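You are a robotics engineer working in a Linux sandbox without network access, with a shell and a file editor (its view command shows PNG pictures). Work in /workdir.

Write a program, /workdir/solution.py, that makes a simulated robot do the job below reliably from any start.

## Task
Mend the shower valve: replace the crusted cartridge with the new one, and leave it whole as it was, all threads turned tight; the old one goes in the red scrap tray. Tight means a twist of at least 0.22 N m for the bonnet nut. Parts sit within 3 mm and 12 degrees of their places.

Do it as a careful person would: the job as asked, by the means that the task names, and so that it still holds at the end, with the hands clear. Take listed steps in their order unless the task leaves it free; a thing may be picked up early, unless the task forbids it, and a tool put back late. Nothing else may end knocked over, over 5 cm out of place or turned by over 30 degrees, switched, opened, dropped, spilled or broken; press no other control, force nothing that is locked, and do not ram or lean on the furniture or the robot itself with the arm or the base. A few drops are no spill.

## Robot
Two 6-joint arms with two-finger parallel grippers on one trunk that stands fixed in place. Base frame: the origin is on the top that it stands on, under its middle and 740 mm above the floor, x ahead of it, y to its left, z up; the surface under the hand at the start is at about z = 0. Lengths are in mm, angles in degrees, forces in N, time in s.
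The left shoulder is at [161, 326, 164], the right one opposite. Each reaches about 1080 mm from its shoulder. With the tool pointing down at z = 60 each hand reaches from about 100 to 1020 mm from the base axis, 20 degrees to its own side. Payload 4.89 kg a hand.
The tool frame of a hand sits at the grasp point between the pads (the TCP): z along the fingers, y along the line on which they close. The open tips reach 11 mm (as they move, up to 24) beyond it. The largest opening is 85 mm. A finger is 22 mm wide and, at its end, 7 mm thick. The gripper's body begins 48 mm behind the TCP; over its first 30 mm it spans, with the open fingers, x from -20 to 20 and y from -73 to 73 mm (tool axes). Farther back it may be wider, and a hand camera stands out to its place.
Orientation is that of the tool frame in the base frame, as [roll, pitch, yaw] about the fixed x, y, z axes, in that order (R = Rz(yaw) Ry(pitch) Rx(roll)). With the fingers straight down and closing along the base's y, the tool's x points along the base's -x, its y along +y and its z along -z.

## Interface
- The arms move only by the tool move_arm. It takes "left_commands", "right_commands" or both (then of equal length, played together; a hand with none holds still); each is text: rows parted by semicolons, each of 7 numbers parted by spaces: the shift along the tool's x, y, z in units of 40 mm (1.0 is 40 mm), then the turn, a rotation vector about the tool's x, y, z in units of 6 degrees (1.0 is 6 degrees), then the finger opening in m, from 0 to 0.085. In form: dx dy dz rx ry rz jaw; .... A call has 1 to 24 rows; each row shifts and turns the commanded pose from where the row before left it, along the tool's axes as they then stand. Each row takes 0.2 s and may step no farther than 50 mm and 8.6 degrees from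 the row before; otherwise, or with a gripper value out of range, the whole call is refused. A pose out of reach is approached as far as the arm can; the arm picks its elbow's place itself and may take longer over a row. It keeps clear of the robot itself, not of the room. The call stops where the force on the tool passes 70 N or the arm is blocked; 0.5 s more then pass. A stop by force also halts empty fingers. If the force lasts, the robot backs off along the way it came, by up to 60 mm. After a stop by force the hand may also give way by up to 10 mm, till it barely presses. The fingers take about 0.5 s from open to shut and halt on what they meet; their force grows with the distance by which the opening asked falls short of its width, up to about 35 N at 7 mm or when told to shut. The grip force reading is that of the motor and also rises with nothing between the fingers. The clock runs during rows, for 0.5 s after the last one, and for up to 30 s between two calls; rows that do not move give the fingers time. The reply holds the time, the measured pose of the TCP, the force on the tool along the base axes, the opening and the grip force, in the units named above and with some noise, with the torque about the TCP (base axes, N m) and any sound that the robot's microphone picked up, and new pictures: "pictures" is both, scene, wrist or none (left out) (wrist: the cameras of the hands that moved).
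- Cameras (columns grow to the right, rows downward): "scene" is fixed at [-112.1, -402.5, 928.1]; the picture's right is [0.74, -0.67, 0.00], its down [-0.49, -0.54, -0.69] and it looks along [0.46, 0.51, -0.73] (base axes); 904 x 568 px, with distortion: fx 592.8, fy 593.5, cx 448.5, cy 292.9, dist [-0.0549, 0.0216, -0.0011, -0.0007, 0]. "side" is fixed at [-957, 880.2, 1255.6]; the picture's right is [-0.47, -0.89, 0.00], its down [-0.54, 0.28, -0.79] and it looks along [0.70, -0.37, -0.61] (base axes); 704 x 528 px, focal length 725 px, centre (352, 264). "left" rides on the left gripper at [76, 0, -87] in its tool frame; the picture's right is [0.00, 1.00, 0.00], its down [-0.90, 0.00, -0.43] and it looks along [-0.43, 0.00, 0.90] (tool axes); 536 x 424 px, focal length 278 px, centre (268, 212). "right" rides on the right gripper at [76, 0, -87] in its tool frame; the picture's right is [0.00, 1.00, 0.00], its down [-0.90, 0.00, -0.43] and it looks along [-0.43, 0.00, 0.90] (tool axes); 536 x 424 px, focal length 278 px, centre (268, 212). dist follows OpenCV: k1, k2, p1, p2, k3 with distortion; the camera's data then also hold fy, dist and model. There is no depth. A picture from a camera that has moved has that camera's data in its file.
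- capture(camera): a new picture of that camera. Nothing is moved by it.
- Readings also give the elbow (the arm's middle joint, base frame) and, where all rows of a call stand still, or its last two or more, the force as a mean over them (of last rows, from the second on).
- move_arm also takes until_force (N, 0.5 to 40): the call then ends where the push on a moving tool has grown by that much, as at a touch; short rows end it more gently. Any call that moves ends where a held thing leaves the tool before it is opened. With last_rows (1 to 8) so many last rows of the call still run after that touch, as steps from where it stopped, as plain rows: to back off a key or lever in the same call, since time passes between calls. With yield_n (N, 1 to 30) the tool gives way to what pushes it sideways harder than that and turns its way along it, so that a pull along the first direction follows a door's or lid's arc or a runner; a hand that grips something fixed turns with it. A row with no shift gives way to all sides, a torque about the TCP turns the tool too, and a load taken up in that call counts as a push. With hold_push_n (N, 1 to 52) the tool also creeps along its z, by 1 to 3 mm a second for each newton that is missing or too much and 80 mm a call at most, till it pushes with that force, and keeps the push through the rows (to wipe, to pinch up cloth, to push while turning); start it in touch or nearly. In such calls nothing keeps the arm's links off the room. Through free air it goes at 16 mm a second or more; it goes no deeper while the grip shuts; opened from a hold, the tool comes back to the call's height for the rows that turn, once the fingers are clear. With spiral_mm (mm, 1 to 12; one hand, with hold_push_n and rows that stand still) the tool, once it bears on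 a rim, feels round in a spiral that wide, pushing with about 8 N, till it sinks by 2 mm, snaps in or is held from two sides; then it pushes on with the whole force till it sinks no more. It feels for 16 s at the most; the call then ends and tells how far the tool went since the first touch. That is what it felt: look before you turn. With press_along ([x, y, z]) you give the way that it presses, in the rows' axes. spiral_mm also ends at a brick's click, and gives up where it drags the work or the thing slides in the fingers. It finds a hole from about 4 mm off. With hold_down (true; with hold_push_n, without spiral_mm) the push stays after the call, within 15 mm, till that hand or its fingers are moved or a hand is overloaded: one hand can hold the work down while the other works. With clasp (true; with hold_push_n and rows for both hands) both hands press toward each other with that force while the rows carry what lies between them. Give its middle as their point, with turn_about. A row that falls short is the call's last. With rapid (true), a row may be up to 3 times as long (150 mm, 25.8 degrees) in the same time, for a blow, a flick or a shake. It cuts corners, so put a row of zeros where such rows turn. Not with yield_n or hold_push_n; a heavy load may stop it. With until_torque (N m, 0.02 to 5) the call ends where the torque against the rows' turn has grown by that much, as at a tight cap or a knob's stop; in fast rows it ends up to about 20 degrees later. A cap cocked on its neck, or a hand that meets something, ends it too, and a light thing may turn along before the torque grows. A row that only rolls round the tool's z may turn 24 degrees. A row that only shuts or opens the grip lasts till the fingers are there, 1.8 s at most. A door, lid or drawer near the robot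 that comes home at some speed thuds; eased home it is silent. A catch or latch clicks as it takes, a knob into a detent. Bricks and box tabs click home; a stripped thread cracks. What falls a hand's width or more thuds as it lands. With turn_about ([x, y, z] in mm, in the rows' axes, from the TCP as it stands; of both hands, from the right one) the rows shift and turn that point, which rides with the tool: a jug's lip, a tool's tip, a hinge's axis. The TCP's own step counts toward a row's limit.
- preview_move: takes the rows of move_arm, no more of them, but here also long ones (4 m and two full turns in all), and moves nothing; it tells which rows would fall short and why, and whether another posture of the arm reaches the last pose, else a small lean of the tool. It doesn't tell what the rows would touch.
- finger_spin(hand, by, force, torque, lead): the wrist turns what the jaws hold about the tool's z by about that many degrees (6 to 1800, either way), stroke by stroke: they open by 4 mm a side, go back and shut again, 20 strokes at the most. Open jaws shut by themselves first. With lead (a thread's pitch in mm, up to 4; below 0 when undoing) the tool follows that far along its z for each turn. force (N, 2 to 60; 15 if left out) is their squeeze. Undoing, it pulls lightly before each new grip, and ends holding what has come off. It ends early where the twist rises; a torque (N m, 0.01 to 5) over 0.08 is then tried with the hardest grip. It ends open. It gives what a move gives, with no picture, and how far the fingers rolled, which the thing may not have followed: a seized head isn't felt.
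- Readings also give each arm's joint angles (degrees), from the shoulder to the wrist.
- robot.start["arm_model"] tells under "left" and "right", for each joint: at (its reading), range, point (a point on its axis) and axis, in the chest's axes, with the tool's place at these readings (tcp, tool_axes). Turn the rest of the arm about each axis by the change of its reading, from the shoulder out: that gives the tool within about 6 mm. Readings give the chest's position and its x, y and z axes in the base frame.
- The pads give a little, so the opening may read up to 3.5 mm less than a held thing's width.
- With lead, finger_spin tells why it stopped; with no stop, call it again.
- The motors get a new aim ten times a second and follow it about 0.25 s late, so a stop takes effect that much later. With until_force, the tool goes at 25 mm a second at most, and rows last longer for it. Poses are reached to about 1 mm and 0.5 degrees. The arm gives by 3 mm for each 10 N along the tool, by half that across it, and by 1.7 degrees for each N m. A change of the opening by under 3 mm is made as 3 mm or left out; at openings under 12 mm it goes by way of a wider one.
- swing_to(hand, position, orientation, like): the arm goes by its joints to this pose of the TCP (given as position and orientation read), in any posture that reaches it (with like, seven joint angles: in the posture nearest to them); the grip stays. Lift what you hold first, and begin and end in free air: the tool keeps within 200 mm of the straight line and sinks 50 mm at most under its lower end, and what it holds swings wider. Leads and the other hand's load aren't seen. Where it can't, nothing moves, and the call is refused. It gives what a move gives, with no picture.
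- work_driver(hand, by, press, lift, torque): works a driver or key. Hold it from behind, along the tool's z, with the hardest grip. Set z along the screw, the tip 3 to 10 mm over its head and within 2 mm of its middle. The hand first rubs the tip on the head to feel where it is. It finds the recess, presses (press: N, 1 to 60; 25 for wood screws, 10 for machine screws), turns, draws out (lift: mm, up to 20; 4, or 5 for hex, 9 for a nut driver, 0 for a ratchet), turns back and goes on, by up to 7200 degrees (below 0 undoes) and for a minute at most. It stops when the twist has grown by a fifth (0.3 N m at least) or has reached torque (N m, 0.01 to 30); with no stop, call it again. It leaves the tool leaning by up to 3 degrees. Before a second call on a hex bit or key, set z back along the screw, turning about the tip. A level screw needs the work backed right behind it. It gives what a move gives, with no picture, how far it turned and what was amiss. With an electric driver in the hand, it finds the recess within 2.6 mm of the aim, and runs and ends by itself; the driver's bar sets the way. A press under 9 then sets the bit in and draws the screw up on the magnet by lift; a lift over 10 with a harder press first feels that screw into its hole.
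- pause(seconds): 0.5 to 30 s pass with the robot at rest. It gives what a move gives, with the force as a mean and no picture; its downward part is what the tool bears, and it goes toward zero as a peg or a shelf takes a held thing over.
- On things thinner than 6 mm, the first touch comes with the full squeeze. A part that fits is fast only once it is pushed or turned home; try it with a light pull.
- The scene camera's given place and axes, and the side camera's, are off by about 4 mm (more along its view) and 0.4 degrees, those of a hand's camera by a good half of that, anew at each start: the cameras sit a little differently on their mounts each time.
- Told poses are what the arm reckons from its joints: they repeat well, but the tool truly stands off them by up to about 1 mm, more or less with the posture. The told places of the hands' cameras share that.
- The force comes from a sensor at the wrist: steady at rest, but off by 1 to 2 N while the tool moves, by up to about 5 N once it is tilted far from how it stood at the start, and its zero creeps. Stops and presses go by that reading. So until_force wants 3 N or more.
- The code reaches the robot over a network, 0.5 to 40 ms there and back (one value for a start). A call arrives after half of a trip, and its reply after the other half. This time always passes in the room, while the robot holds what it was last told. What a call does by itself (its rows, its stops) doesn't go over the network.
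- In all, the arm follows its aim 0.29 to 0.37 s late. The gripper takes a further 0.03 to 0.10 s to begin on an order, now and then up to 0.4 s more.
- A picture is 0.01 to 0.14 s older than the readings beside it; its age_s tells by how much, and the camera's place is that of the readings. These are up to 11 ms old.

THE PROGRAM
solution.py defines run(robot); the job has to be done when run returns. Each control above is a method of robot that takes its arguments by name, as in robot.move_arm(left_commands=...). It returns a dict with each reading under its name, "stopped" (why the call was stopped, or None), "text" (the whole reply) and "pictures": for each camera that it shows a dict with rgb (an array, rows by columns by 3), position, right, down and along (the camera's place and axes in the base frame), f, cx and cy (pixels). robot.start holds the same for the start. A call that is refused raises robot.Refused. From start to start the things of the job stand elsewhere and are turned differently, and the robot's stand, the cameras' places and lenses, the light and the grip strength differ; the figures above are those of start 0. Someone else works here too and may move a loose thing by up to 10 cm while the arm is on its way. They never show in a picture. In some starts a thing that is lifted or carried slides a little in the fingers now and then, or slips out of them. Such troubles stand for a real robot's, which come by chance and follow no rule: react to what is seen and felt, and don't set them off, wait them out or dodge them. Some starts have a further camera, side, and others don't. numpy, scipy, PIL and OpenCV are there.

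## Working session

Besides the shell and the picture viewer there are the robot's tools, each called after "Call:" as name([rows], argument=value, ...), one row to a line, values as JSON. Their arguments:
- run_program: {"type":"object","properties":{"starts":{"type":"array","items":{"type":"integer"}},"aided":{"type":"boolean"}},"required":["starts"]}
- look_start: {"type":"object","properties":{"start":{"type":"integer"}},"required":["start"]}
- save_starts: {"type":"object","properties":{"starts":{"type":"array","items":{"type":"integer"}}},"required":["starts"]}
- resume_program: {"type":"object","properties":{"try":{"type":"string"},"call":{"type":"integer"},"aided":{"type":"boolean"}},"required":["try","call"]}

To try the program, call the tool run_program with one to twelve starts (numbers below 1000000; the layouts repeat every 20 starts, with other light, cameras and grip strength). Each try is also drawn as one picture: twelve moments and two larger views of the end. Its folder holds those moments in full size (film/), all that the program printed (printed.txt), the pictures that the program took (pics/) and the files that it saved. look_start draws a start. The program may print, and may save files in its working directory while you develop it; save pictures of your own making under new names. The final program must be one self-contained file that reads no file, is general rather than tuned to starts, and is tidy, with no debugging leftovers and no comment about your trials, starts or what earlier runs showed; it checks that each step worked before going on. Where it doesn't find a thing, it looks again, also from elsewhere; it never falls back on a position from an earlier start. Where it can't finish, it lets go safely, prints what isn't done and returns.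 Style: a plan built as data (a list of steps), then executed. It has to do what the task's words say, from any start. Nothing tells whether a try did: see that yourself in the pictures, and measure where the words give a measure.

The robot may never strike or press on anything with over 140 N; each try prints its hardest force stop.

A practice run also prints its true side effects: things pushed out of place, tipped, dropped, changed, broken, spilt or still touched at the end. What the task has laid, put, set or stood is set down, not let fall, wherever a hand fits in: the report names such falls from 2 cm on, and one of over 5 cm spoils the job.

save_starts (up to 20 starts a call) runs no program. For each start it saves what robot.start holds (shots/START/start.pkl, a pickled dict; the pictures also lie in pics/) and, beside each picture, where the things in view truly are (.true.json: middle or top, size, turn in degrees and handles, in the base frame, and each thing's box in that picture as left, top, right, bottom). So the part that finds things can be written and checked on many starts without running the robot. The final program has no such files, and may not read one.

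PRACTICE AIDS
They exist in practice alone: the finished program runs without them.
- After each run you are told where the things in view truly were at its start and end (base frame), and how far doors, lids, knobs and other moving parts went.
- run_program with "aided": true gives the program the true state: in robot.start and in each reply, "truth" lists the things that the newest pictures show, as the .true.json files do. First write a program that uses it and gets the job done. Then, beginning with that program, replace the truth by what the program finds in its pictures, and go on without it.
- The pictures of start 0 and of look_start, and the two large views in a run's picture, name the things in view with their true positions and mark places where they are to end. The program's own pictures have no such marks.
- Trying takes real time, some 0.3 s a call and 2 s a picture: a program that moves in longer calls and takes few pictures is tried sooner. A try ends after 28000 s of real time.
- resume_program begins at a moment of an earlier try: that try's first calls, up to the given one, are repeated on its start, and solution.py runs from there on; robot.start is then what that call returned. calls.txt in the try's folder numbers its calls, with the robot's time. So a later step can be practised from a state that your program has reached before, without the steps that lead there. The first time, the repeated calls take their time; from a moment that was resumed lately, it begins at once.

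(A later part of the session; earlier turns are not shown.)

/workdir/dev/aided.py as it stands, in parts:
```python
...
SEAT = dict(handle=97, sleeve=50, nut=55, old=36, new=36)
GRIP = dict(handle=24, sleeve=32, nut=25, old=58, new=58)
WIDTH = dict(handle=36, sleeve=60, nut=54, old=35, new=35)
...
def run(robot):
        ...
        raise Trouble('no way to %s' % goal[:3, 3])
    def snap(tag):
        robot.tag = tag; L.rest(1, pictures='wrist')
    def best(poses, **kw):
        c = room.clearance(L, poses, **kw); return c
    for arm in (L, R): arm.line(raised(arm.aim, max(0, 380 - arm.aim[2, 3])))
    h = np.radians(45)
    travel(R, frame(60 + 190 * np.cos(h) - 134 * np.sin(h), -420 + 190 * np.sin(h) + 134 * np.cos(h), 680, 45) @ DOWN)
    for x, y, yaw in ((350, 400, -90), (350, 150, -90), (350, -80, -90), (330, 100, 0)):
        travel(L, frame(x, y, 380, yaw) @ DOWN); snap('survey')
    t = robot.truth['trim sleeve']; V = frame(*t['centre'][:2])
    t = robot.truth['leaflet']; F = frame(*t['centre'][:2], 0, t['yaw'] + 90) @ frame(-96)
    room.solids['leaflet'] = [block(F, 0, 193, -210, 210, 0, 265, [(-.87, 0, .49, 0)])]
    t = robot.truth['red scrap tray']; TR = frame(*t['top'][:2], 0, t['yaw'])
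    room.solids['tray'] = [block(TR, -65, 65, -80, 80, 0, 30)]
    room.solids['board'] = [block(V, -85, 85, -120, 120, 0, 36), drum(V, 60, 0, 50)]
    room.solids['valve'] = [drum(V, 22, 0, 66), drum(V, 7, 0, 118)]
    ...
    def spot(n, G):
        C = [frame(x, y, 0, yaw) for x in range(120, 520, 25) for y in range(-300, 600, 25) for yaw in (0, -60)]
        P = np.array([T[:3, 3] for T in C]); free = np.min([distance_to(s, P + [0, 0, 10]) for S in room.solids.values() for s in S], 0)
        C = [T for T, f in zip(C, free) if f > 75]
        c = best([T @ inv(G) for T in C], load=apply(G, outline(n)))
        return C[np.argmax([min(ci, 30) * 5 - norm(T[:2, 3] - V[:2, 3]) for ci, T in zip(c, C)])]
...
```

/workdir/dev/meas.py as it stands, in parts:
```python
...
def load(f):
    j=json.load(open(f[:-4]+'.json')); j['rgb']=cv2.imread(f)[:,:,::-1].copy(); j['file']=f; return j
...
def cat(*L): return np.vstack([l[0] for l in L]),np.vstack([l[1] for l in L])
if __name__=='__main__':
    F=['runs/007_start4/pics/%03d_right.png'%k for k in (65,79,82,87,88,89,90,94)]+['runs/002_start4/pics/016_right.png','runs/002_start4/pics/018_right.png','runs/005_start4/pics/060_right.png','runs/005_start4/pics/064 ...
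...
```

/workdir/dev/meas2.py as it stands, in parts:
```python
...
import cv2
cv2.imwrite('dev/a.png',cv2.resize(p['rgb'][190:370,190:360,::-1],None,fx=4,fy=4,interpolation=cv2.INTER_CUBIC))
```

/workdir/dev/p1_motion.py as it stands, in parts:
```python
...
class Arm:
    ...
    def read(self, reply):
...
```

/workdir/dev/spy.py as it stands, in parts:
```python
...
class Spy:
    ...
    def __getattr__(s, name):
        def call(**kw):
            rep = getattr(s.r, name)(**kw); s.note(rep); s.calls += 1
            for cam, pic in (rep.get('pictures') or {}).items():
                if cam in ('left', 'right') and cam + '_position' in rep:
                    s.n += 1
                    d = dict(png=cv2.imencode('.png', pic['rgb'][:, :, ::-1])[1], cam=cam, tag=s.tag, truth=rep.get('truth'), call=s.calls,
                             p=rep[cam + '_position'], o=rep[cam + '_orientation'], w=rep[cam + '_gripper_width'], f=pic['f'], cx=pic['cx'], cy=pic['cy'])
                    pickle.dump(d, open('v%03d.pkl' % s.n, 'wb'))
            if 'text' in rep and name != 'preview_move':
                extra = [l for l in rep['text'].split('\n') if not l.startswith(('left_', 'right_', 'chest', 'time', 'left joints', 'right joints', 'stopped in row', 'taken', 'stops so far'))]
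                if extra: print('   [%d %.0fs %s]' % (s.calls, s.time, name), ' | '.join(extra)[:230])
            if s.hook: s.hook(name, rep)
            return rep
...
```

Call:
run_program(starts=[1,2,3,5,6,7,8,10,11,12], aided=true)

```text
start 1: the program ran to its end; ended at 468 s after 208 calls; force stops 0; side effects: none; picture: runs/019_start1/film.png
truly, at the start (base frame, mm): new cartridge middle [259.0, -267.0, 41.0], turned 6.0 degrees; lever handle middle [282.0, -10.0, 113.0], turned -90.0 degrees; trim sleeve middle [310.0, -10.0, 72.0], turned -90.0 degrees; red scrap tray top [263.0, 282.0, 4.0], turned -117.0 degrees; leaflet middle [555.0, 126.0, 133.0], turned -80.0 degrees; green coil middle [510.0, 530.0, 14.0], turned -173.0 degrees
truly, at the end (base frame, mm): new cartridge middle [308.0, -10.0, 77.0], turned -90.0 degrees; lever handle middle [282.0, -10.0, 114.0], turned -90.0 degrees; trim sleeve middle [310.0, -10.0, 72.0], turned -90.0 degrees; crusted cartridge middle [263.0, 281.0, 45.0], turned -90.0 degrees; red scrap tray top [263.0, 282.0, 4.0], turned -117.0 degrees; leaflet middle [555.0, 126.0, 133.0], turned -80.0 degrees; scrap tray middle [263.0, 282.0, 15.0], turned -117.0 degrees
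pick handle [310. -10.  97.] turn 0 clear 5 call 28
put handle [ 145. -125.    0.] err -0.4 [0.3 0.6 1.1]
   now [117.0, -125.0, 16.0] -90.0 0 [0.0, 32.0]
pick sleeve [310. -10.  50.] turn 0 clear 76 call 45
   [53 71s move_arm] heard: pop
put sleeve [145. 125.   0.] err -0.6 [0.4 0.2 1.1]
   now [145.0, 125.0, 22.0] -90.0 0 [0.0, 44.0]
pick nut [310. -10.  55.] turn 0 clear 72 call 62
   [70 154s finger_spin] fingers rolled: -830.0 | strokes: 6
   [71 224s finger_spin] fingers rolled: -721.0 | strokes: 7 | stopped: it has come off its thread and is still held
put nut [ 395. -225.    0.] err -0.9 [0. 1. 1.]
   now [395.0, -226.0, 16.0] 168.0 0 [0.0, 32.0]
pick old [310. -10.  36.] turn 0 clear 82 call 83
tray clear 23.477237273023633
put old [263. 282.   4.] err 0.3 [0.5 0.5 1.2]
   now [263.0, 281.0, 45.0] -90.0 0 [4.0, 86.0]
pick new [ 258.79 -265.01    0.  ] turn 0 clear 53 call 106
put new [310. -10.  36.] err 0.4 [0.3 0.7 1.4]
   now [309.0, -10.0, 77.0] -90.0 0 [36.0, 118.0]
  press new -0.09999999999999432 [0.3 0.6 1.8]
   now [309.0, -10.0, 77.0] -90.0 0 [36.0, 118.0]
pick nut [ 395. -226.    0.] turn 0 clear 7 call 134
put nut [310. -10.  60.] err 0.4 [0.8 0.7 1.1]
   [149 396s finger_spin] fingers rolled: 1045.0 | strokes: 8 | stopped: the twist at the wrist rose to the torque asked for
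   now [310.0, -10.0, 71.0] 147.0 0 [55.0, 87.0]
pick sleeve [145. 125.   0.] turn 0 clear 4 call 158
put sleeve [310. -10.  50.] err 1.2 [0.  0.5 1.5]
   now [310.0, -10.0, 73.0] -90.0 0 [51.0, 95.0]
   [178 434s move_arm] heard: snap
  press sleeve 1.642491349480963 [-0.7 -0.5  3.2]
   now [310.0, -10.0, 72.0] -90.0 0 [50.0, 94.0]
pick handle [ 145. -125.    0.] turn 0 clear 4 call 186
put handle [310. -10.  97.] err 0.7 [0.6 0.6 1.7]
   now [282.0, -10.0, 114.0] -90.0 0 [98.0, 130.0]
  press handle 0.8000000000000114 [0.2 0.3 2.2]
   now [282.0, -10.0, 114.0] -90.0 1 [97.0, 130.0]

start 2: the program ran to its end; ended at 58 s after 43 calls; force stops 1, the hardest at 70 N; side effects: shower handle is still touched; picture: runs/019_start2/film.png
truly, at the start (base frame, mm): new cartridge middle [171.0, -232.0, 41.0], turned -34.0 degrees; lever handle middle [282.0, -10.0, 113.0], turned -90.0 degrees; trim sleeve middle [310.0, -10.0, 72.0], turned -90.0 degrees; red scrap tray top [409.0, 221.0, 4.0], turned -107.0 degrees; leaflet middle [597.0, -103.0, 133.0], turned -98.0 degrees; scrap tray middle [409.0, 221.0, 15.0], turned -107.0 degrees; green coil middle [510.0, 530.0, 14.0], turned -173.0 degrees
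truly, at the end (base frame, mm): new cartridge middle [171.0, -232.0, 41.0], turned -34.0 degrees; lever handle middle [117.0, 125.0, 16.0], turned -90.0 degrees; trim sleeve middle [310.0, -10.0, 72.0], turned -90.0 degrees; crusted cartridge middle [308.0, -10.0, 77.0], turned -90.0 degrees; red scrap tray top [409.0, 221.0, 4.0], turned -107.0 degrees; scrap tray middle [409.0, 221.0, 15.0], turned -107.0 degrees
pick handle [310. -10.  97.] turn 0 clear 5 call 28
TROUBLE stopped in row 5 (left hand): the force on the tool passed its limit at 70 N (the readings are from after the stop); the commanded pose is now the measured one call 42

start 3: the program ran to its end; ended at 463 s after 207 calls; force stops 0; side effects: none; picture: runs/019_start3/film.png
truly, at the start (base frame, mm): new cartridge middle [341.0, -224.0, 41.0], turned -160.0 degrees; lever handle middle [232.0, -60.0, 113.0], turned -90.0 degrees; trim sleeve middle [260.0, -60.0, 72.0], turned -90.0 degrees; red scrap tray top [183.0, 205.0, 4.0], turned -105.0 degrees; leaflet middle [585.0, -44.0, 133.0], turned -97.0 degrees
truly, at the end (base frame, mm): new cartridge middle [258.0, -60.0, 77.0], turned -90.0 degrees; lever handle middle [232.0, -60.0, 114.0], turned -90.0 degrees; trim sleeve middle [260.0, -60.0, 72.0], turned -90.0 degrees; crusted cartridge middle [181.0, 204.0, 45.0], turned -90.0 degrees; red scrap tray top [183.0, 205.0, 4.0], turned -105.0 degrees; leaflet middle [585.0, -44.0, 133.0], turned -97.0 degrees; scrap tray middle [183.0, 205.0, 15.0], turned -105.0 degrees
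pick handle [260. -60.  97.] turn 0 clear 5 call 28
put handle [345. 150.   0.] err -0.9 [0.3 0.1 1.2]
   now [332.0, 174.0, 16.0] -150.0 0 [0.0, 32.0]
pick sleeve [260. -60.  50.] turn 0 clear 69 call 45
   [53 75s move_arm] heard: pop
put sleeve [ 220. -275.    0.] err -0.2 [0.  0.5 1.7]
   now [220.0, -275.0, 22.0] -150.0 0 [0.0, 44.0]
pick nut [260. -60.  55.] turn 0 clear 69 call 62
   [70 160s finger_spin] fingers rolled: -820.0 | strokes: 6
   [71 207s finger_spin] fingers rolled: -540.0 | strokes: 4 | stopped: it has come off its thread and is still held
put nut [420. 225.   0.] err -0.4 [0.4 0.5 1.2]
   now [419.0, 225.0, 16.0] 90.0 0 [0.0, 32.0]
pick old [260. -60.  36.] turn 0 clear 69 call 82
tray clear 36.08281410964477
put old [183. 205.   4.] err 0.1 [0.2 0.7 1.3]
   now [181.0, 204.0, 45.0] -90.0 0 [4.0, 86.0]
pick new [ 341.68 -225.88    0.  ] turn 0 clear 20 call 105
put new [260. -60.  36.] err -0.2 [0.4 0.4 2. ]
   now [258.0, -60.0, 77.0] -90.0 0 [36.0, 118.0]
  press new -0.4000000000000057 [0.  1.1 2.6]
   now [258.0, -60.0, 77.0] -90.0 0 [36.0, 118.0]
pick nut [419. 225.   0.] turn 0 clear 7 call 133
put nut [260. -60.  60.] err 0.6 [0.8 0.2 0.9]
   [148 385s finger_spin] fingers rolled: 1042.0 | strokes: 8 | stopped: the twist at the wrist rose to the torque asked for
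   now [260.0, -60.0, 71.0] 80.0 0 [55.0, 87.0]
pick sleeve [ 220. -275.    0.] turn 0 clear 4 call 157
put sleeve [260. -60.  50.] err 1.2 [0.3 1.4 1.5]
   now [260.0, -60.0, 73.0] -90.0 0 [51.0, 95.0]
   [177 425s move_arm] heard: snap
  press sleeve 1.2424913494809715 [ 0.2 -0.1  2.2]
   now [260.0, -60.0, 72.0] -90.0 0 [50.0, 94.0]
pick handle [401.83 102.62   0.  ] turn 0 clear 4 call 185
put handle [260. -60.  97.] err 1.2 [0.1 0.2 1.3]
   now [232.0, -60.0, 113.0] -90.0 3 [95.0, 131.0]
  press handle 0.4000000000000057 [ 0.7 -0.3  1.5]
   now [232.0, -60.0, 114.0] -90.0 1 [97.0, 130.0]

start 5: the program ran to its end; ended at 437 s after 211 calls; force stops 0; side effects: none; picture: runs/019_start5/film.png
truly, at the start (base frame, mm): new cartridge middle [375.0, -76.0, 41.0], turned -30.0 degrees; lever handle middle [281.0, 190.0, 113.0], turned -90.0 degrees; trim sleeve middle [310.0, 190.0, 72.0], turned -90.0 degrees; red scrap tray top [328.0, 459.0, 4.0], turned -72.0 degrees; scrap tray middle [328.0, 459.0, 15.0], turned -72.0 degrees; leaflet middle [604.0, 324.0, 133.0], turned -83.0 degrees; green coil middle [510.0, 731.0, 14.0], turned -173.0 degrees
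truly, at the end (base frame, mm): new cartridge middle [309.0, 190.0, 77.0], turned -91.0 degrees; lever handle middle [282.0, 190.0, 114.0], turned -90.0 degrees; trim sleeve middle [310.0, 190.0, 72.0], turned -90.0 degrees; crusted cartridge middle [326.0, 461.0, 45.0], turned -90.0 degrees; red scrap tray top [328.0, 459.0, 4.0], turned -72.0 degrees; leaflet middle [604.0, 324.0, 133.0], turned -83.0 degrees; scrap tray middle [328.0, 459.0, 15.0], turned -72.0 degrees
pick handle [310. 190.  97.] turn 0 clear 5 call 28
put handle [145. 175.   0.] err -1.0 [ 0.4 -0.1  1.7]
   now [117.0, 175.0, 16.0] -90.0 0 [0.0, 32.0]
pick sleeve [310. 190.  50.] turn 0 clear 67 call 45
   [51 66s move_arm] heard: pop
put sleeve [270. -25.   0.] err 0.2 [0.1 0.4 1.1]
   now [271.0, -25.0, 22.0] -150.0 0 [0.0, 44.0]
pick nut [310. 190.  55.] turn 0 clear 67 call 62
   [70 153s finger_spin] fingers rolled: -850.0 | strokes: 6
   [71 184s finger_spin] fingers rolled: -360.0 | strokes: 3 | stopped: it has come off its thread and is still held
put nut [495.   0.   0.] err -0.6 [ 0.3 -0.2  1.1]
   now [496.0, -1.0, 16.0] -89.0 0 [0.0, 32.0]
pick old [310. 190.  36.] turn 0 clear 67 call 83
tray clear 59.71811096914432
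put old [328. 459.   4.] err 0.1 [0.3 0.2 1.8]
   now [326.0, 461.0, 45.0] -90.0 0 [4.0, 86.0]
pick new [376.   -74.27   0.  ] turn 0 clear 31 call 106
  SLIDE new held new call 118 t 241.7 dt 6.0 [310.7 189.3 139.5] [  2.59   0.03  17.4    0.   -90.1   34.8 ] -> [  0.76  -0.33  17.5    0.   -91.    34.8 ] [310.0, 189.0, 122.0]
put new [310. 190.  36.] err -0.1 [-1.5 -0.3  1.4]
   now [309.0, 190.0, 77.0] -91.0 0 [36.0, 118.0]
  press new -0.5 [ 0.5 -0.1  3.1]
   now [309.0, 190.0, 77.0] -91.0 0 [36.0, 118.0]
pick nut [496.  -1.   0.] turn 0 clear 7 call 134
put nut [310. 190.  60.] err 0.1 [-0.1  0.5  2.1]
   [149 344s finger_spin] fingers rolled: 1070.0 | strokes: 7
   [150 364s finger_spin] fingers rolled: 18.0 | strokes: 2 | stopped: the twist at the wrist rose to the torque asked for
   now [310.0, 190.0, 71.0] -102.0 0 [55.0, 87.0]
pick sleeve [271. -25.   0.] turn 0 clear 4 call 159
  stuck sleeve 35.90068521045663 [ 0.4  0.2 -0.1]
put sleeve [310. 190.  50.] err 1.1 [-0.9  1.5  1.8]
   now [310.0, 190.0, 73.0] -90.0 0 [51.0, 95.0]
   [181 404s move_arm] heard: snap
  press sleeve -0.15750865051903418 [0.1 0.4 1.4]
   now [310.0, 190.0, 72.0] -90.0 0 [50.0, 94.0]
pick handle [145. 175.   0.] turn 0 clear 4 call 189
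put handle [310. 190.  97.] err 0.7 [0.4 0.4 1.9]
   now [282.0, 190.0, 114.0] -90.0 0 [98.0, 130.0]
  press handle 0.30000000000001137 [ 1.2 -0.5  2.4]
   now [282.0, 190.0, 114.0] -90.0 1 [97.0, 131.0]

start 6: the program ran to its end; ended at 532 s after 210 calls; force stops 0; side effects: none; picture: runs/019_start6/film.png
truly, at the start (base frame, mm): new cartridge middle [213.0, -90.0, 41.0], turned -89.0 degrees; lever handle middle [282.0, 90.0, 113.0], turned -90.0 degrees; trim sleeve middle [310.0, 90.0, 72.0], turned -90.0 degrees; red scrap tray top [227.0, 349.0, 4.0], turned -114.0 degrees; leaflet middle [616.0, 54.0, 133.0], turned -99.0 degrees; green coil middle [510.0, 630.0, 14.0], turned -173.0 degrees
truly, at the end (base frame, mm): new cartridge middle [308.0, 90.0, 77.0], turned -90.0 degrees; lever handle middle [281.0, 90.0, 114.0], turned -90.0 degrees; trim sleeve middle [310.0, 90.0, 72.0], turned -90.0 degrees; crusted cartridge middle [262.0, 331.0, 45.0], turned -30.0 degrees; red scrap tray top [227.0, 349.0, 4.0], turned -114.0 degrees; leaflet middle [616.0, 54.0, 133.0], turned -99.0 degrees; scrap tray middle [227.0, 349.0, 15.0], turned -114.0 degrees
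pick handle [310.  90.  97.] turn 0 clear 5 call 28
put handle [145. 125.   0.] err -0.9 [ 0.5 -0.8  0.6]
   now [117.0, 125.0, 16.0] -90.0 0 [0.0, 32.0]
pick sleeve [310.  90.  50.] turn 0 clear 69 call 45
   [51 65s move_arm] heard: pop
put sleeve [ 345. -125.    0.] err -0.1 [ 0.7 -0.3  0.8]
   now [345.0, -124.0, 22.0] -150.0 0 [0.0, 44.0]
pick nut [310.  90.  55.] turn 0 clear 69 call 62
   [70 150s finger_spin] fingers rolled: -840.0 | strokes: 6
   [71 213s finger_spin] fingers rolled: -439.0 | strokes: 6
   [72 282s finger_spin] fingers rolled: -790.0 | strokes: 6 | stopped: it has come off its thread and is still held
put nut [395. 300.   0.] err 0.3 [ 0.7 -0.4  0.7]
   now [396.0, 300.0, 16.0] -136.0 0 [0.0, 32.0]
pick old [310.  90.  36.] turn 0 clear 69 call 84
tray clear 22.16398265441974
put old [263.54 332.73   4.  ] err -0.2 [ 1.1 -0.1  1.4]
   now [262.0, 331.0, 45.0] -30.0 0 [4.0, 86.0]
pick new [215.   -89.97   0.  ] turn -30 clear 20 call 107
put new [310.  90.  36.] err 0.2 [ 0.2 -0.5  1.3]
   now [308.0, 90.0, 77.0] -90.0 0 [36.0, 118.0]
  press new -0.30000000000001137 [ 0.7 -0.9  2.2]
   now [308.0, 90.0, 77.0] -90.0 0 [36.0, 118.0]
pick nut [396. 300.   0.] turn 0 clear 7 call 135
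put nut [310.  90.  60.] err 0.6 [-0.1 -0.1  1.6]
   [150 443s finger_spin] fingers rolled: 1090.0 | strokes: 7
   [151 462s finger_spin] fingers rolled: 1.0 | strokes: 2 | stopped: the twist at the wrist rose to the torque asked for
   now [310.0, 90.0, 71.0] -157.0 0 [55.0, 87.0]
pick sleeve [ 345. -124.    0.] turn 0 clear 4 call 160
put sleeve [310.  90.  50.] err 1.2 [0.5 0.  1.9]
   now [310.0, 90.0, 73.0] -90.0 0 [51.0, 95.0]
   [180 500s move_arm] heard: snap
  press sleeve 1.142491349480963 [ 0.7 -1.3  3. ]
   now [310.0, 90.0, 72.0] -90.0 0 [50.0, 94.0]
pick handle [145. 125.   0.] turn 0 clear 4 call 188
put handle [310.  90.  97.] err 0.9 [0.6 0.2 1.9]
   now [281.0, 90.0, 113.0] -90.0 3 [95.0, 131.0]
  press handle 0.8000000000000114 [ 1.7 -0.5  2.7]
   now [281.0, 90.0, 114.0] -90.0 0 [98.0, 130.0]

start 7: the program ran to its end; ended at 460 s after 208 calls; force stops 0; side effects: none; picture: runs/019_start7/film.png
truly, at the start (base frame, mm): new cartridge middle [184.0, -289.0, 41.0], turned -1.0 degrees; lever handle middle [282.0, -10.0, 113.0], turned -90.0 degrees; trim sleeve middle [310.0, -10.0, 72.0], turned -90.0 degrees; red scrap tray top [279.0, 267.0, 4.0], turned -110.0 degrees; leaflet middle [569.0, 38.0, 133.0], turned -82.0 degrees; green coil middle [510.0, 531.0, 14.0], turned -173.0 degrees
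truly, at the end (base frame, mm): new cartridge middle [308.0, -10.0, 77.0], turned -90.0 degrees; lever handle middle [281.0, -10.0, 113.0], turned -90.0 degrees; trim sleeve middle [310.0, -10.0, 72.0], turned -90.0 degrees; crusted cartridge middle [278.0, 267.0, 45.0], turned -90.0 degrees; red scrap tray top [279.0, 267.0, 4.0], turned -110.0 degrees; leaflet middle [569.0, 38.0, 133.0], turned -82.0 degrees; scrap tray middle [279.0, 267.0, 15.0], turned -110.0 degrees
pick handle [310. -10.  97.] turn 0 clear 5 call 28
put handle [ 145. -125.    0.] err -0.8 [0.1 0.1 0.7]
   now [117.0, -126.0, 16.0] -90.0 0 [0.0, 32.0]
pick sleeve [310. -10.  50.] turn 0 clear 76 call 45
   [53 74s move_arm] heard: pop
put sleeve [145. 125.   0.] err -0.2 [0.  0.1 1. ]
   now [145.0, 125.0, 22.0] -90.0 0 [0.0, 44.0]
pick nut [310. -10.  55.] turn 0 clear 72 call 62
   [70 160s finger_spin] fingers rolled: -830.0 | strokes: 6
   [71 206s finger_spin] fingers rolled: -540.0 | strokes: 4 | stopped: it has come off its thread and is still held
put nut [ 320. -225.    0.] err -0.8 [ 0.9 -0.3  0.7]
   now [320.0, -224.0, 16.0] 30.0 0 [0.0, 32.0]
pick old [310. -10.  36.] turn 0 clear 82 call 83
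tray clear 49.24762300708784
put old [279. 267.   4.] err -0.3 [0.6 0.5 1.2]
   now [278.0, 267.0, 45.0] -90.0 0 [4.0, 86.0]
pick new [ 184.03 -287.      0.  ] turn 0 clear 31 call 106
put new [310. -10.  36.] err 0.1 [0.2 0.4 0.9]
   now [308.0, -10.0, 77.0] -90.0 0 [36.0, 118.0]
  press new -0.09999999999999432 [0.2 0.8 1.1]
   now [308.0, -10.0, 77.0] -90.0 0 [36.0, 118.0]
pick nut [ 320. -224.    0.] turn 0 clear 7 call 134
put nut [310. -10.  60.] err 0.4 [-0.6  0.3  0.8]
   [149 385s finger_spin] fingers rolled: 1047.0 | strokes: 8 | stopped: the twist at the wrist rose to the torque asked for
   now [310.0, -10.0, 71.0] 14.0 0 [55.0, 87.0]
pick sleeve [145. 125.   0.] turn -15 clear 4 call 158
put sleeve [310. -10.  50.] err 1.4 [ 0.3 -0.2  1.3]
   now [310.0, -10.0, 73.0] -90.0 0 [51.0, 95.0]
   [178 424s move_arm] heard: snap
  press sleeve 1.5424913494809687 [ 0.7 -0.7  1. ]
   now [310.0, -10.0, 72.0] -90.0 0 [50.0, 94.0]
pick handle [ 145. -126.    0.] turn 0 clear 4 call 186
put handle [310. -10.  97.] err 0.9 [0.7 0.4 1. ]
   now [281.0, -10.0, 113.0] -90.0 3 [94.0, 131.0]
  press handle 0.9000000000000057 [0.4 0.1 1.4]
   now [281.0, -10.0, 113.0] -90.0 1 [96.0, 131.0]

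start 8: the program ran to its end; ended at 449 s after 209 calls; force stops 0; side effects: none; picture: runs/019_start8/film.png
truly, at the start (base frame, mm): new cartridge middle [280.0, -104.0, 41.0], turned -131.0 degrees; lever handle middle [282.0, 140.0, 113.0], turned -90.0 degrees; trim sleeve middle [310.0, 140.0, 72.0], turned -90.0 degrees; red scrap tray top [254.0, 418.0, 4.0], turned -98.0 degrees; scrap tray middle [254.0, 418.0, 15.0], turned -98.0 degrees; green coil middle [510.0, 680.0, 14.0], turned -173.0 degrees; leaflet middle [586.0, 234.0, 133.0], turned -106.0 degrees
truly, at the end (base frame, mm): new cartridge middle [308.0, 140.0, 77.0], turned -90.0 degrees; lever handle middle [281.0, 139.0, 113.0], turned -90.0 degrees; trim sleeve middle [310.0, 140.0, 72.0], turned -90.0 degrees; crusted cartridge middle [292.0, 412.0, 45.0], turned -90.0 degrees; red scrap tray top [254.0, 418.0, 4.0], turned -98.0 degrees; leaflet middle [586.0, 234.0, 133.0], turned -106.0 degrees; scrap tray middle [254.0, 418.0, 15.0], turned -98.0 degrees
pick handle [310. 140.  97.] turn 0 clear 5 call 28
put handle [145. 150.   0.] err -0.8 [ 0.  -0.2  1.2]
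   now [117.0, 150.0, 16.0] -90.0 0 [0.0, 32.0]
pick sleeve [310. 140.  50.] turn 0 clear 67 call 45
   [53 72s move_arm] heard: pop
put sleeve [420. 350.   0.] err -0.4 [0.6 0.2 1.3]
   now [421.0, 350.0, 22.0] -150.0 0 [0.0, 44.0]
pick nut [310. 140.  55.] turn 0 clear 67 call 62
   [70 156s finger_spin] fingers rolled: -840.0 | strokes: 6
   [71 187s finger_spin] fingers rolled: -360.0 | strokes: 3 | stopped: it has come off its thread and is still held
put nut [420. -75.   0.] err -0.2 [-0.1  0.4  1. ]
   now [420.0, -76.0, 16.0] -150.0 0 [0.0, 32.0]
pick old [310. 140.  36.] turn 0 clear 67 call 83
tray clear 21.90914671589364
put old [293.61 412.43   4.  ] err 0.1 [0.4 0.3 1.3]
   now [292.0, 412.0, 45.0] -90.0 0 [4.0, 86.0]
pick new [ 281.51 -105.31    0.  ] turn 0 clear 63 call 106
put new [310. 140.  36.] err 0.2 [0.3 0.1 1.6]
   now [308.0, 140.0, 77.0] -89.0 0 [36.0, 118.0]
  press new -0.5 [-0.4  0.7  2.5]
   now [308.0, 140.0, 77.0] -89.0 0 [36.0, 118.0]
pick nut [420. -76.   0.] turn 0 clear 7 call 134
put nut [310. 140.  60.] err 0.6 [0.1 0.7 1.3]
   [149 354s finger_spin] fingers rolled: 1080.0 | strokes: 7
   [150 375s finger_spin] fingers rolled: 8.0 | strokes: 2 | stopped: the twist at the wrist rose to the torque asked for
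   now [310.0, 140.0, 71.0] -168.0 0 [55.0, 87.0]
pick sleeve [421. 350.   0.] turn 0 clear 4 call 159
put sleeve [310. 140.  50.] err 1.4 [-0.5  1.   1.9]
   now [310.0, 140.0, 73.0] -90.0 0 [51.0, 95.0]
   [179 414s move_arm] heard: snap
  press sleeve 1.3424913494809658 [ 0.  -1.8  2.7]
   now [310.0, 140.0, 72.0] -90.0 0 [50.0, 94.0]
pick handle [145. 150.   0.] turn 0 clear 4 call 187
put handle [310. 140.  97.] err 0.8 [ 0.5 -0.3  1.1]
   now [281.0, 140.0, 113.0] -90.0 3 [95.0, 131.0]
  press handle 0.6999999999999886 [ 1.1 -0.3  2. ]
   now [281.0, 139.0, 113.0] -90.0 2 [96.0, 131.0]

start 10: the program ran to its end; ended at 413 s after 173 calls; force stops 0; side effects: none; picture: runs/019_start10/film.png
truly, at the start (base frame, mm): new cartridge middle [286.0, -90.0, 41.0], turned 103.0 degrees; lever handle middle [232.0, 140.0, 113.0], turned -90.0 degrees; trim sleeve middle [260.0, 140.0, 72.0], turned -90.0 degrees; red scrap tray top [315.0, 432.0, 4.0], turned -113.0 degrees; leaflet middle [545.0, 50.0, 133.0], turned -81.0 degrees; green coil middle [460.0, 680.0, 14.0], turned -173.0 degrees; scrap tray middle [315.0, 432.0, 15.0], turned -113.0 degrees
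truly, at the end (base frame, mm): new cartridge middle [257.0, 140.0, 77.0], turned -90.0 degrees; lever handle middle [142.0, -100.0, 16.0], turned -90.0 degrees; bonnet nut middle [260.0, 140.0, 71.0], turned -166.0 degrees; trim sleeve middle [375.0, 106.0, 31.0], turned 109.0 degrees; crusted cartridge middle [314.0, 431.0, 45.0], turned -90.0 degrees; red scrap tray top [315.0, 432.0, 4.0], turned -113.0 degrees; leaflet middle [545.0, 50.0, 133.0], turned -81.0 degrees
ve_arm] head pan, tilt: [13.3, 59.4]
pick nut [470. 349.   0.] turn 0 clear 7 call 136
   [138 283s move_arm] head pan, tilt: [13.3, 59.4]
   [139 284s move_arm] head pan, tilt: [13.3, 59.4]
   [140 285s move_arm] head pan, tilt: [13.3, 59.4]
   [141 286s move_arm] head pan, tilt: [13.3, 59.4]
   [142 287s move_arm] head pan, tilt: [13.3, 59.4]
   [143 288s move_arm] head pan, tilt: [13.3, 59.4]
   [144 289s move_arm] head pan, tilt: [13.3, 59.4]
   [145 290s move_arm] head pan, tilt: [13.3, 59.4]
   [147 294s move_arm] head pan, tilt: [13.3, 59.4]
   [148 295s move_arm] head pan, tilt: [13.3, 59.4]
   [149 296s move_arm] head pan, tilt: [13.3, 59.4]
   [150 300s move_arm] head pan, tilt: [13.3, 59.4]
put nut [260. 140.  60.] err 0.4 [ 0.6 -0.8  0.4]
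   [151 365s finger_spin] head pan, tilt: [13.3, 59.4] | fingers rolled: 1080.0 | strokes: 7
   [152 387s finger_spin] head pan, tilt: [13.3, 59.4] | fingers rolled: 13.0 | strokes: 2 | stopped: the twist at the wrist rose to the torque asked for
   [153 388s move_arm] head pan, tilt: [13.3, 59.4]
   [154 389s move_arm] head pan, tilt: [13.3, 59.4]
   [155 390s move_arm] head pan, tilt: [13.3, 59.4]
   now [260.0, 140.0, 71.0] -166.0 0 [55.0, 87.0]
   [157 392s move_arm] head pan, tilt: [13.3, 59.4]
   [158 393s move_arm] head pan, tilt: [13.3, 59.4]
   [160 397s move_arm] head pan, tilt: [13.3, 59.4]
   [161 398s move_arm] head pan, tilt: [13.3, 59.4]
pick sleeve [ 396. -101.    0.] turn -15 clear 4 call 161
   [163 402s move_arm] head pan, tilt: [13.3, 59.4]
   [164 402s move_arm] head pan, tilt: [13.3, 59.4]
   [165 404s move_arm] head pan, tilt: [13.3, 59.4]
   [166 404s move_arm] head pan, tilt: [13.3, 59.4]
   [167 406s move_arm] head pan, tilt: [13.3, 59.4]
   [168 407s move_arm] head pan, tilt: [13.3, 59.4]
   [169 408s move_arm] head pan, tilt: [13.3, 59.4]
   [170 409s move_arm] head pan, tilt: [13.3, 59.4]
   [172 411s move_arm] head pan, tilt: [13.3, 59.4]
  SLIDE sleeve held sleeve call 172 t 411.0 dt 3.9 [388.4 -88.1 165.6] [  0.55   0.27  10.1    0.   -75.9   58.8 ] -> [  -9.09   55.33  128.65   59.   -107.3     6.5 ] [444.0, -80.0, 37.0]
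TROUBLE stopped in row 6 (left hand): the held thing left the tool; the commanded pose is now the measured one call 172
   [173 412s move_arm] head pan, tilt: [13.3, 59.4]
  SLIDE sleeve trouble call 173 t 412.5 dt 5.4 [388.4 -88.1 165.6] [  -9.09   55.33  128.65   59.   -107.3     6.5 ] -> [ 189.19   48.22  133.61   93.   -179.3     0.  ] [375.0, 106.0, 31.0]

start 11: the program ran to its end; ended at 54 s after 40 calls; force stops 0; side effects: none; picture: runs/019_start11/film.png
truly, at the start (base frame, mm): new cartridge middle [317.0, -188.0, 41.0], turned 99.0 degrees; lever handle middle [282.0, 40.0, 113.0], turned -90.0 degrees; trim sleeve middle [310.0, 40.0, 72.0], turned -90.0 degrees; red scrap tray top [258.0, 350.0, 4.0], turned -122.0 degrees; leaflet middle [561.0, -45.0, 133.0], turned -108.0 degrees; green coil middle [510.0, 580.0, 14.0], turned -173.0 degrees
truly, at the end (base frame, mm): new cartridge middle [317.0, -188.0, 41.0], turned 99.0 degrees; lever handle middle [68.0, 15.0, 13.0], turned 103.0 degrees; trim sleeve middle [310.0, 40.0, 72.0], turned -90.0 degrees; crusted cartridge middle [308.0, 40.0, 77.0], turned -90.0 degrees; red scrap tray top [258.0, 350.0, 4.0], turned -122.0 degrees; scrap tray middle [258.0, 350.0, 15.0], turned -122.0 degrees; leaflet middle [561.0, -45.0, 133.0], turned -108.0 degrees
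pick handle [310.  40.  97.] turn 0 clear 5 call 28
  SLIDE handle held handle call 39 t 53.5 dt 5.0 [145.  125.3 131.1] [ 27.97  -0.17   8.36   2.   -90.    35.6 ] -> [  78.23 -110.71  116.9    90.    103.      0.  ] [68.0, 15.0, 13.0]
TROUBLE stopped in row 9 (left hand): the held thing left the tool; the commanded pose is now the measured one call 39

start 12: the program ran to its end; ended at 206 s after 75 calls; force stops 0; side effects: shower nut is still touched; picture: runs/019_start12/film.png
truly, at the start (base frame, mm): new cartridge middle [201.0, -65.0, 41.0], turned 122.0 degrees; lever handle middle [282.0, -110.0, 113.0], turned -90.0 degrees; trim sleeve middle [310.0, -110.0, 72.0], turned -90.0 degrees; red scrap tray top [172.0, 117.0, 4.0], turned -74.0 degrees; leaflet middle [645.0, -122.0, 133.0], turned -93.0 degrees
truly, at the end (base frame, mm): new cartridge middle [201.0, -65.0, 41.0], turned 122.0 degrees; lever handle middle [117.0, -175.0, 16.0], turned -90.0 degrees; bonnet nut middle [310.0, -110.0, 150.0], turned -171.0 degrees; trim sleeve middle [370.0, 99.0, 22.0], turned -150.0 degrees; crusted cartridge middle [308.0, -110.0, 77.0], turned -90.0 degrees; red scrap tray top [172.0, 117.0, 4.0], turned -74.0 degrees; scrap tray middle [172.0, 117.0, 15.0], turned -74.0 degrees; leaflet middle [645.0, -122.0, 133.0], turned -93.0 degrees
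pick handle [ 310. -110.   97.] turn 0 clear 5 call 28
put handle [ 145. -175.    0.] err -0.7 [0.1 0.1 1.2]
   now [117.0, -175.0, 16.0] -90.0 0 [0.0, 32.0]
pick sleeve [ 310. -110.   50.] turn 0 clear 61 call 45
   [53 70s move_arm] heard: pop
put sleeve [370. 100.   0.] err -0.3 [-0.2 -0.1  0.5]
   now [370.0, 99.0, 22.0] -150.0 0 [0.0, 44.0]
pick nut [ 310. -110.   55.] turn 0 clear 60 call 62
   [70 152s finger_spin] fingers rolled: -820.0 | strokes: 6
   [71 197s finger_spin] fingers rolled: -540.0 | strokes: 4 | stopped: it has come off its thread and is still held
TROUBLE no way to [ 120.05 -275.41   44.6 ] call 74
```

```bash
cd /workdir; sed -i "s/'stops so far'/'stops so far', 'head pan'/" dev/spy.py; cat runs/019_start2/printed.txt; tail -8 runs/019_start2/calls.txt; grep -v "head pan, tilt: \[13.3, 59.4\]$" runs/019_start10/printed.txt | cut -c1-200 | head -40
cat > dev/pk.py <<'EOF'
import pickle, glob, sys, cv2, numpy as np
def ld(f):
    d=pickle.load(open(f,'rb')); d['bgr']=cv2.imdecode(d['png'],1); d['file']=f; return d
def sheet(ims, out='dev/a.png', cols=3, s=1.0):
    ims=[cv2.resize(i,None,fx=s,fy=s,interpolation=cv2.INTER_AREA if s<1 else cv2.INTER_CUBIC) for i in ims]
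    h,w=max(i.shape[0] for i in ims),max(i.shape[1] for i in ims); cols=min(cols,len(ims))
    W=np.zeros((h*((len(ims)+cols-1)//cols),w*cols,3),np.uint8)
    for k,i in enumerate(ims): W[k//cols*h:k//cols*h+i.shape[0],k%cols*w:k%cols*w+i.shape[1]]=i
    cv2.imwrite(out,W)
def lab(i,t):
    i=np.ascontiguousarray(i); cv2.putText(i,t,(3,12),0,.42,(0,255,255),1,cv2.LINE_AA); return i
if __name__=='__main__':
    import argparse
    a=argparse.ArgumentParser(); a.add_argument('f',nargs='+'); a.add_argument('-c',type=int,default=3); a.add_argument('-s',type=float,default=1); a.add_argument('-x',type=int,nargs=4); a.add_argument('-t'); a.add_argument('-n',type=int,default=99)
    a=a.parse_args(); ims=[]
    for f in a.f:
        d=ld(f)
        if a.t and not any(t in d['tag'] for t in a.t.split(',')): continue
        i=d['bgr']
        if a.x: i=i[a.x[1]:a.x[3],a.x[0]:a.x[2]]
        ims.append(lab(i,f.replace('runs/','').replace('.pkl','').replace('start','s')+' '+d['tag']))
    sheet(ims[:a.n],cols=a.c,s=a.s)
EOF
python3 dev/pk.py runs/019_start2/v01[2-4].pkl $(ls runs/019_start10/v*.pkl | tail -1) $(ls runs/019_start11/v*.pkl | tail -1) -s 0.8
```

```text
pick handle [310. -10.  97.] turn 0 clear 5 call 28
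TROUBLE stopped in row 5 (left hand): the force on the tool passed its limit at 70 N (the readings are from after the stop); the commanded pose is now the measured one call 42
36 49.2 s move_arm
37 50.0 s move_arm
38 50.2 s preview_move
39 53.5 s move_arm
40 54.3 s move_arm
41 55.1 s move_arm
42 56.8 s move_arm
43 57.6 s move_arm
pick handle [260. 140.  97.] turn 0 clear 5 call 28
put handle [ 170. -100.    0.] err -0.7 [-0.5 -0.2  0.6]
   now [142.0, -100.0, 16.0] -90.0 0 [0.0, 32.0]
pick sleeve [260. 140.  50.] turn 0 clear 76 call 45
   [53 73s move_arm] head pan, tilt: [13.3, 59.4] | heard: pop
put sleeve [ 395. -100.    0.] err -0.4 [ 0.1 -0.3  0.1]
   now [396.0, -101.0, 22.0] -150.0 0 [0.0, 44.0]
pick nut [260. 140.  55.] turn 0 clear 72 call 62
   [70 158s finger_spin] head pan, tilt: [13.3, 59.4] | fingers rolled: -840.0 | strokes: 6
   [71 189s finger_spin] head pan, tilt: [13.3, 59.4] | fingers rolled: -360.0 | strokes: 3 | stopped: it has come off its thread and is still held
put nut [470. 350.   0.] err -0.2 [ 0.1 -0.3  0.1]
   now [470.0, 349.0, 16.0] -149.0 0 [0.0, 32.0]
pick old [260. 140.  36.] turn 0 clear 81 call 83
tray clear 49.38640545838652
put old [315. 432.   4.] err 0.0 [ 0.1 -0.1  1.4]
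   now [314.0, 431.0, 45.0] -90.0 0 [4.0, 86.0]
pick new [284.05 -90.45   0.  ] turn 0 clear 49 call 106
put new [260. 140.  36.] err 0.1 [ 0.1 -0.6  1. ]
   now [257.0, 140.0, 77.0] -90.0 0 [36.0, 118.0]
  press new -0.19999999999998863 [-0.9  0.2  2.5]
   now [257.0, 140.0, 77.0] -90.0 0 [36.0, 118.0]
pick nut [470. 349.   0.] turn 0 clear 7 call 136
put nut [260. 140.  60.] err 0.4 [ 0.6 -0.8  0.4]
   [151 365s finger_spin] head pan, tilt: [13.3, 59.4] | fingers rolled: 1080.0 | strokes: 7
   [152 387s finger_spin] head pan, tilt: [13.3, 59.4] | fingers rolled: 13.0 | strokes: 2 | stopped: the twist at the wrist rose to the torque asked for
   now [260.0, 140.0, 71.0] -166.0 0 [55.0, 87.0]
pick sleeve [ 396. -101.    0.] turn -15 clear 4 call 161
  SLIDE sleeve held sleeve call 172 t 411.0 dt 3.9 [388.4 -88.1 165.6] [  0.55   0.27  10.1    0.   -75.9   58.8 ] -> [  -9.09   55.33  128.65   59.   -107.3     6.5 ] [444.0, -80.0, 37.0]
TROUBLE stopped in row 6 (left hand): the held thing left the tool; the commanded pose is now the measured one call 172
  SLIDE sleeve trouble call 173 t 412.5 dt 5.4 [388.4 -88.1 165.6] [  -9.09   55.33  128.65   59.   -107.3     6.5 ] -> [ 189.19   48.22  133.61   93.   -179.3     0.  ] [375.0, 106.0, 31.0]
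```

View /workdir/dev/a.png

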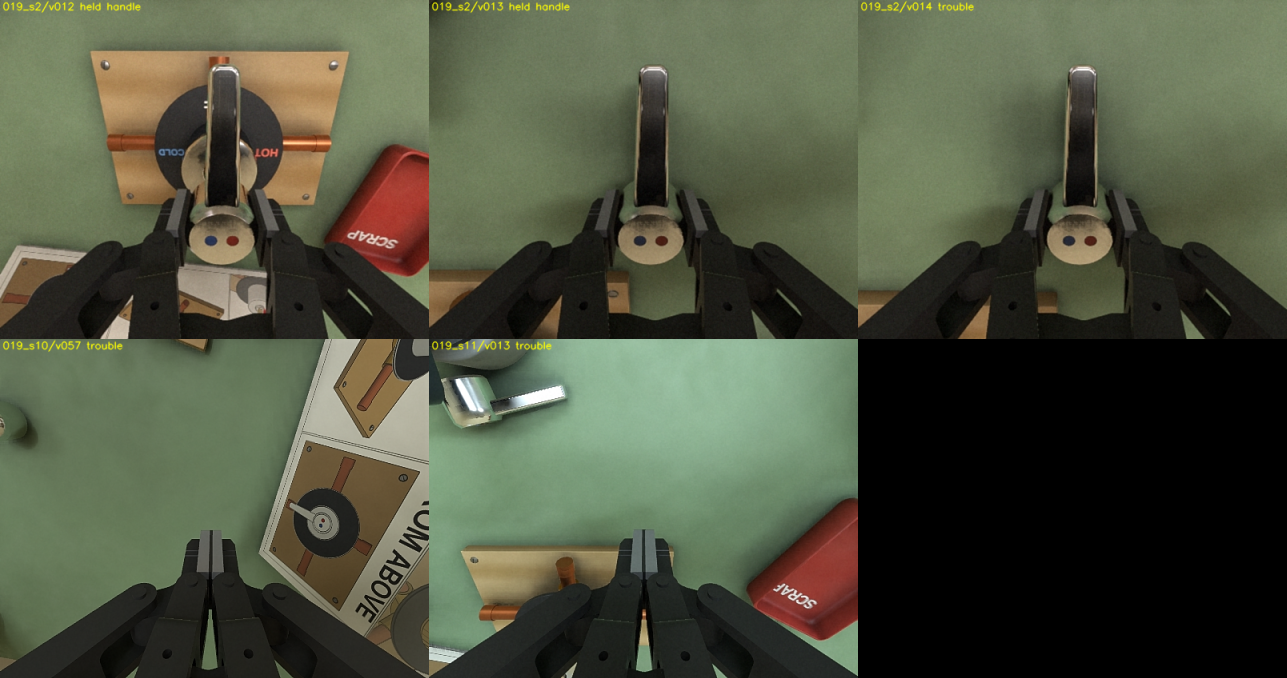

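```bash
cd /workdir && python3 dev/pk.py runs/019_start{1,3,5,6,7,8}/v*.pkl -t "look sleeve,look handle" -x 150 40 390 280 -c 6 -s 1.0
```

```text
(no output)
```

View /workdir/dev/a.png

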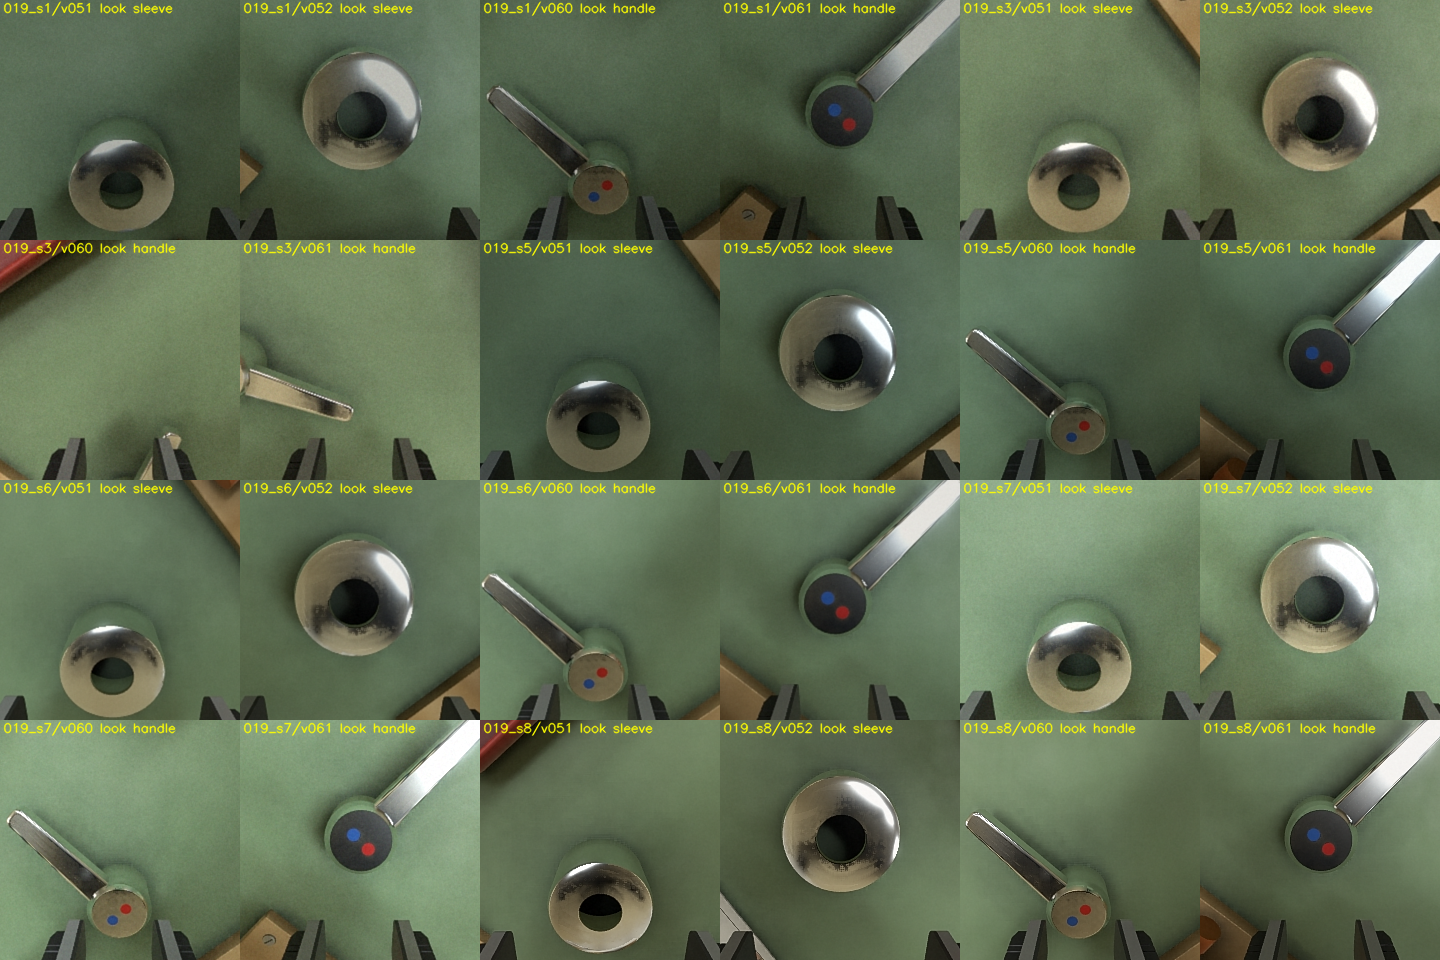

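```bash
cd /workdir && python3 - <<'EOF'
s=open('dev/aided.py').read()
s=s.replace("GRIP = dict(handle=24, sleeve=32, nut=25, old=58, new=58)","GRIP = dict(handle=27, sleeve=29, nut=25, old=56, new=56)")
s=s.replace("for x in range(120, 520, 25) for y in range(-300, 600, 25)","for x in range(150, 520, 25) for y in range(-220, 600, 25)")
s=s.replace("((350, 400, -90), (350, 150, -90), (350, -80, -90), (330, 100, 0))","((250, 150, 0), (400, 150, 0), (260, -80, 0), (350, 400, -90), (350, 150, -90), (350, -80, -90))")
open('dev/aided.py','w').write(s)
EOF
cat dev/p1_motion.py dev/spy.py dev/aided.py > solution.py; python3 dev/pk.py runs/019_start{1,3,5,6}/v*.pkl -t "held new,held nut,held old" -x 168 130 368 350 -c 7 -s 1.0 -n 35
```

```text
(no output)
```

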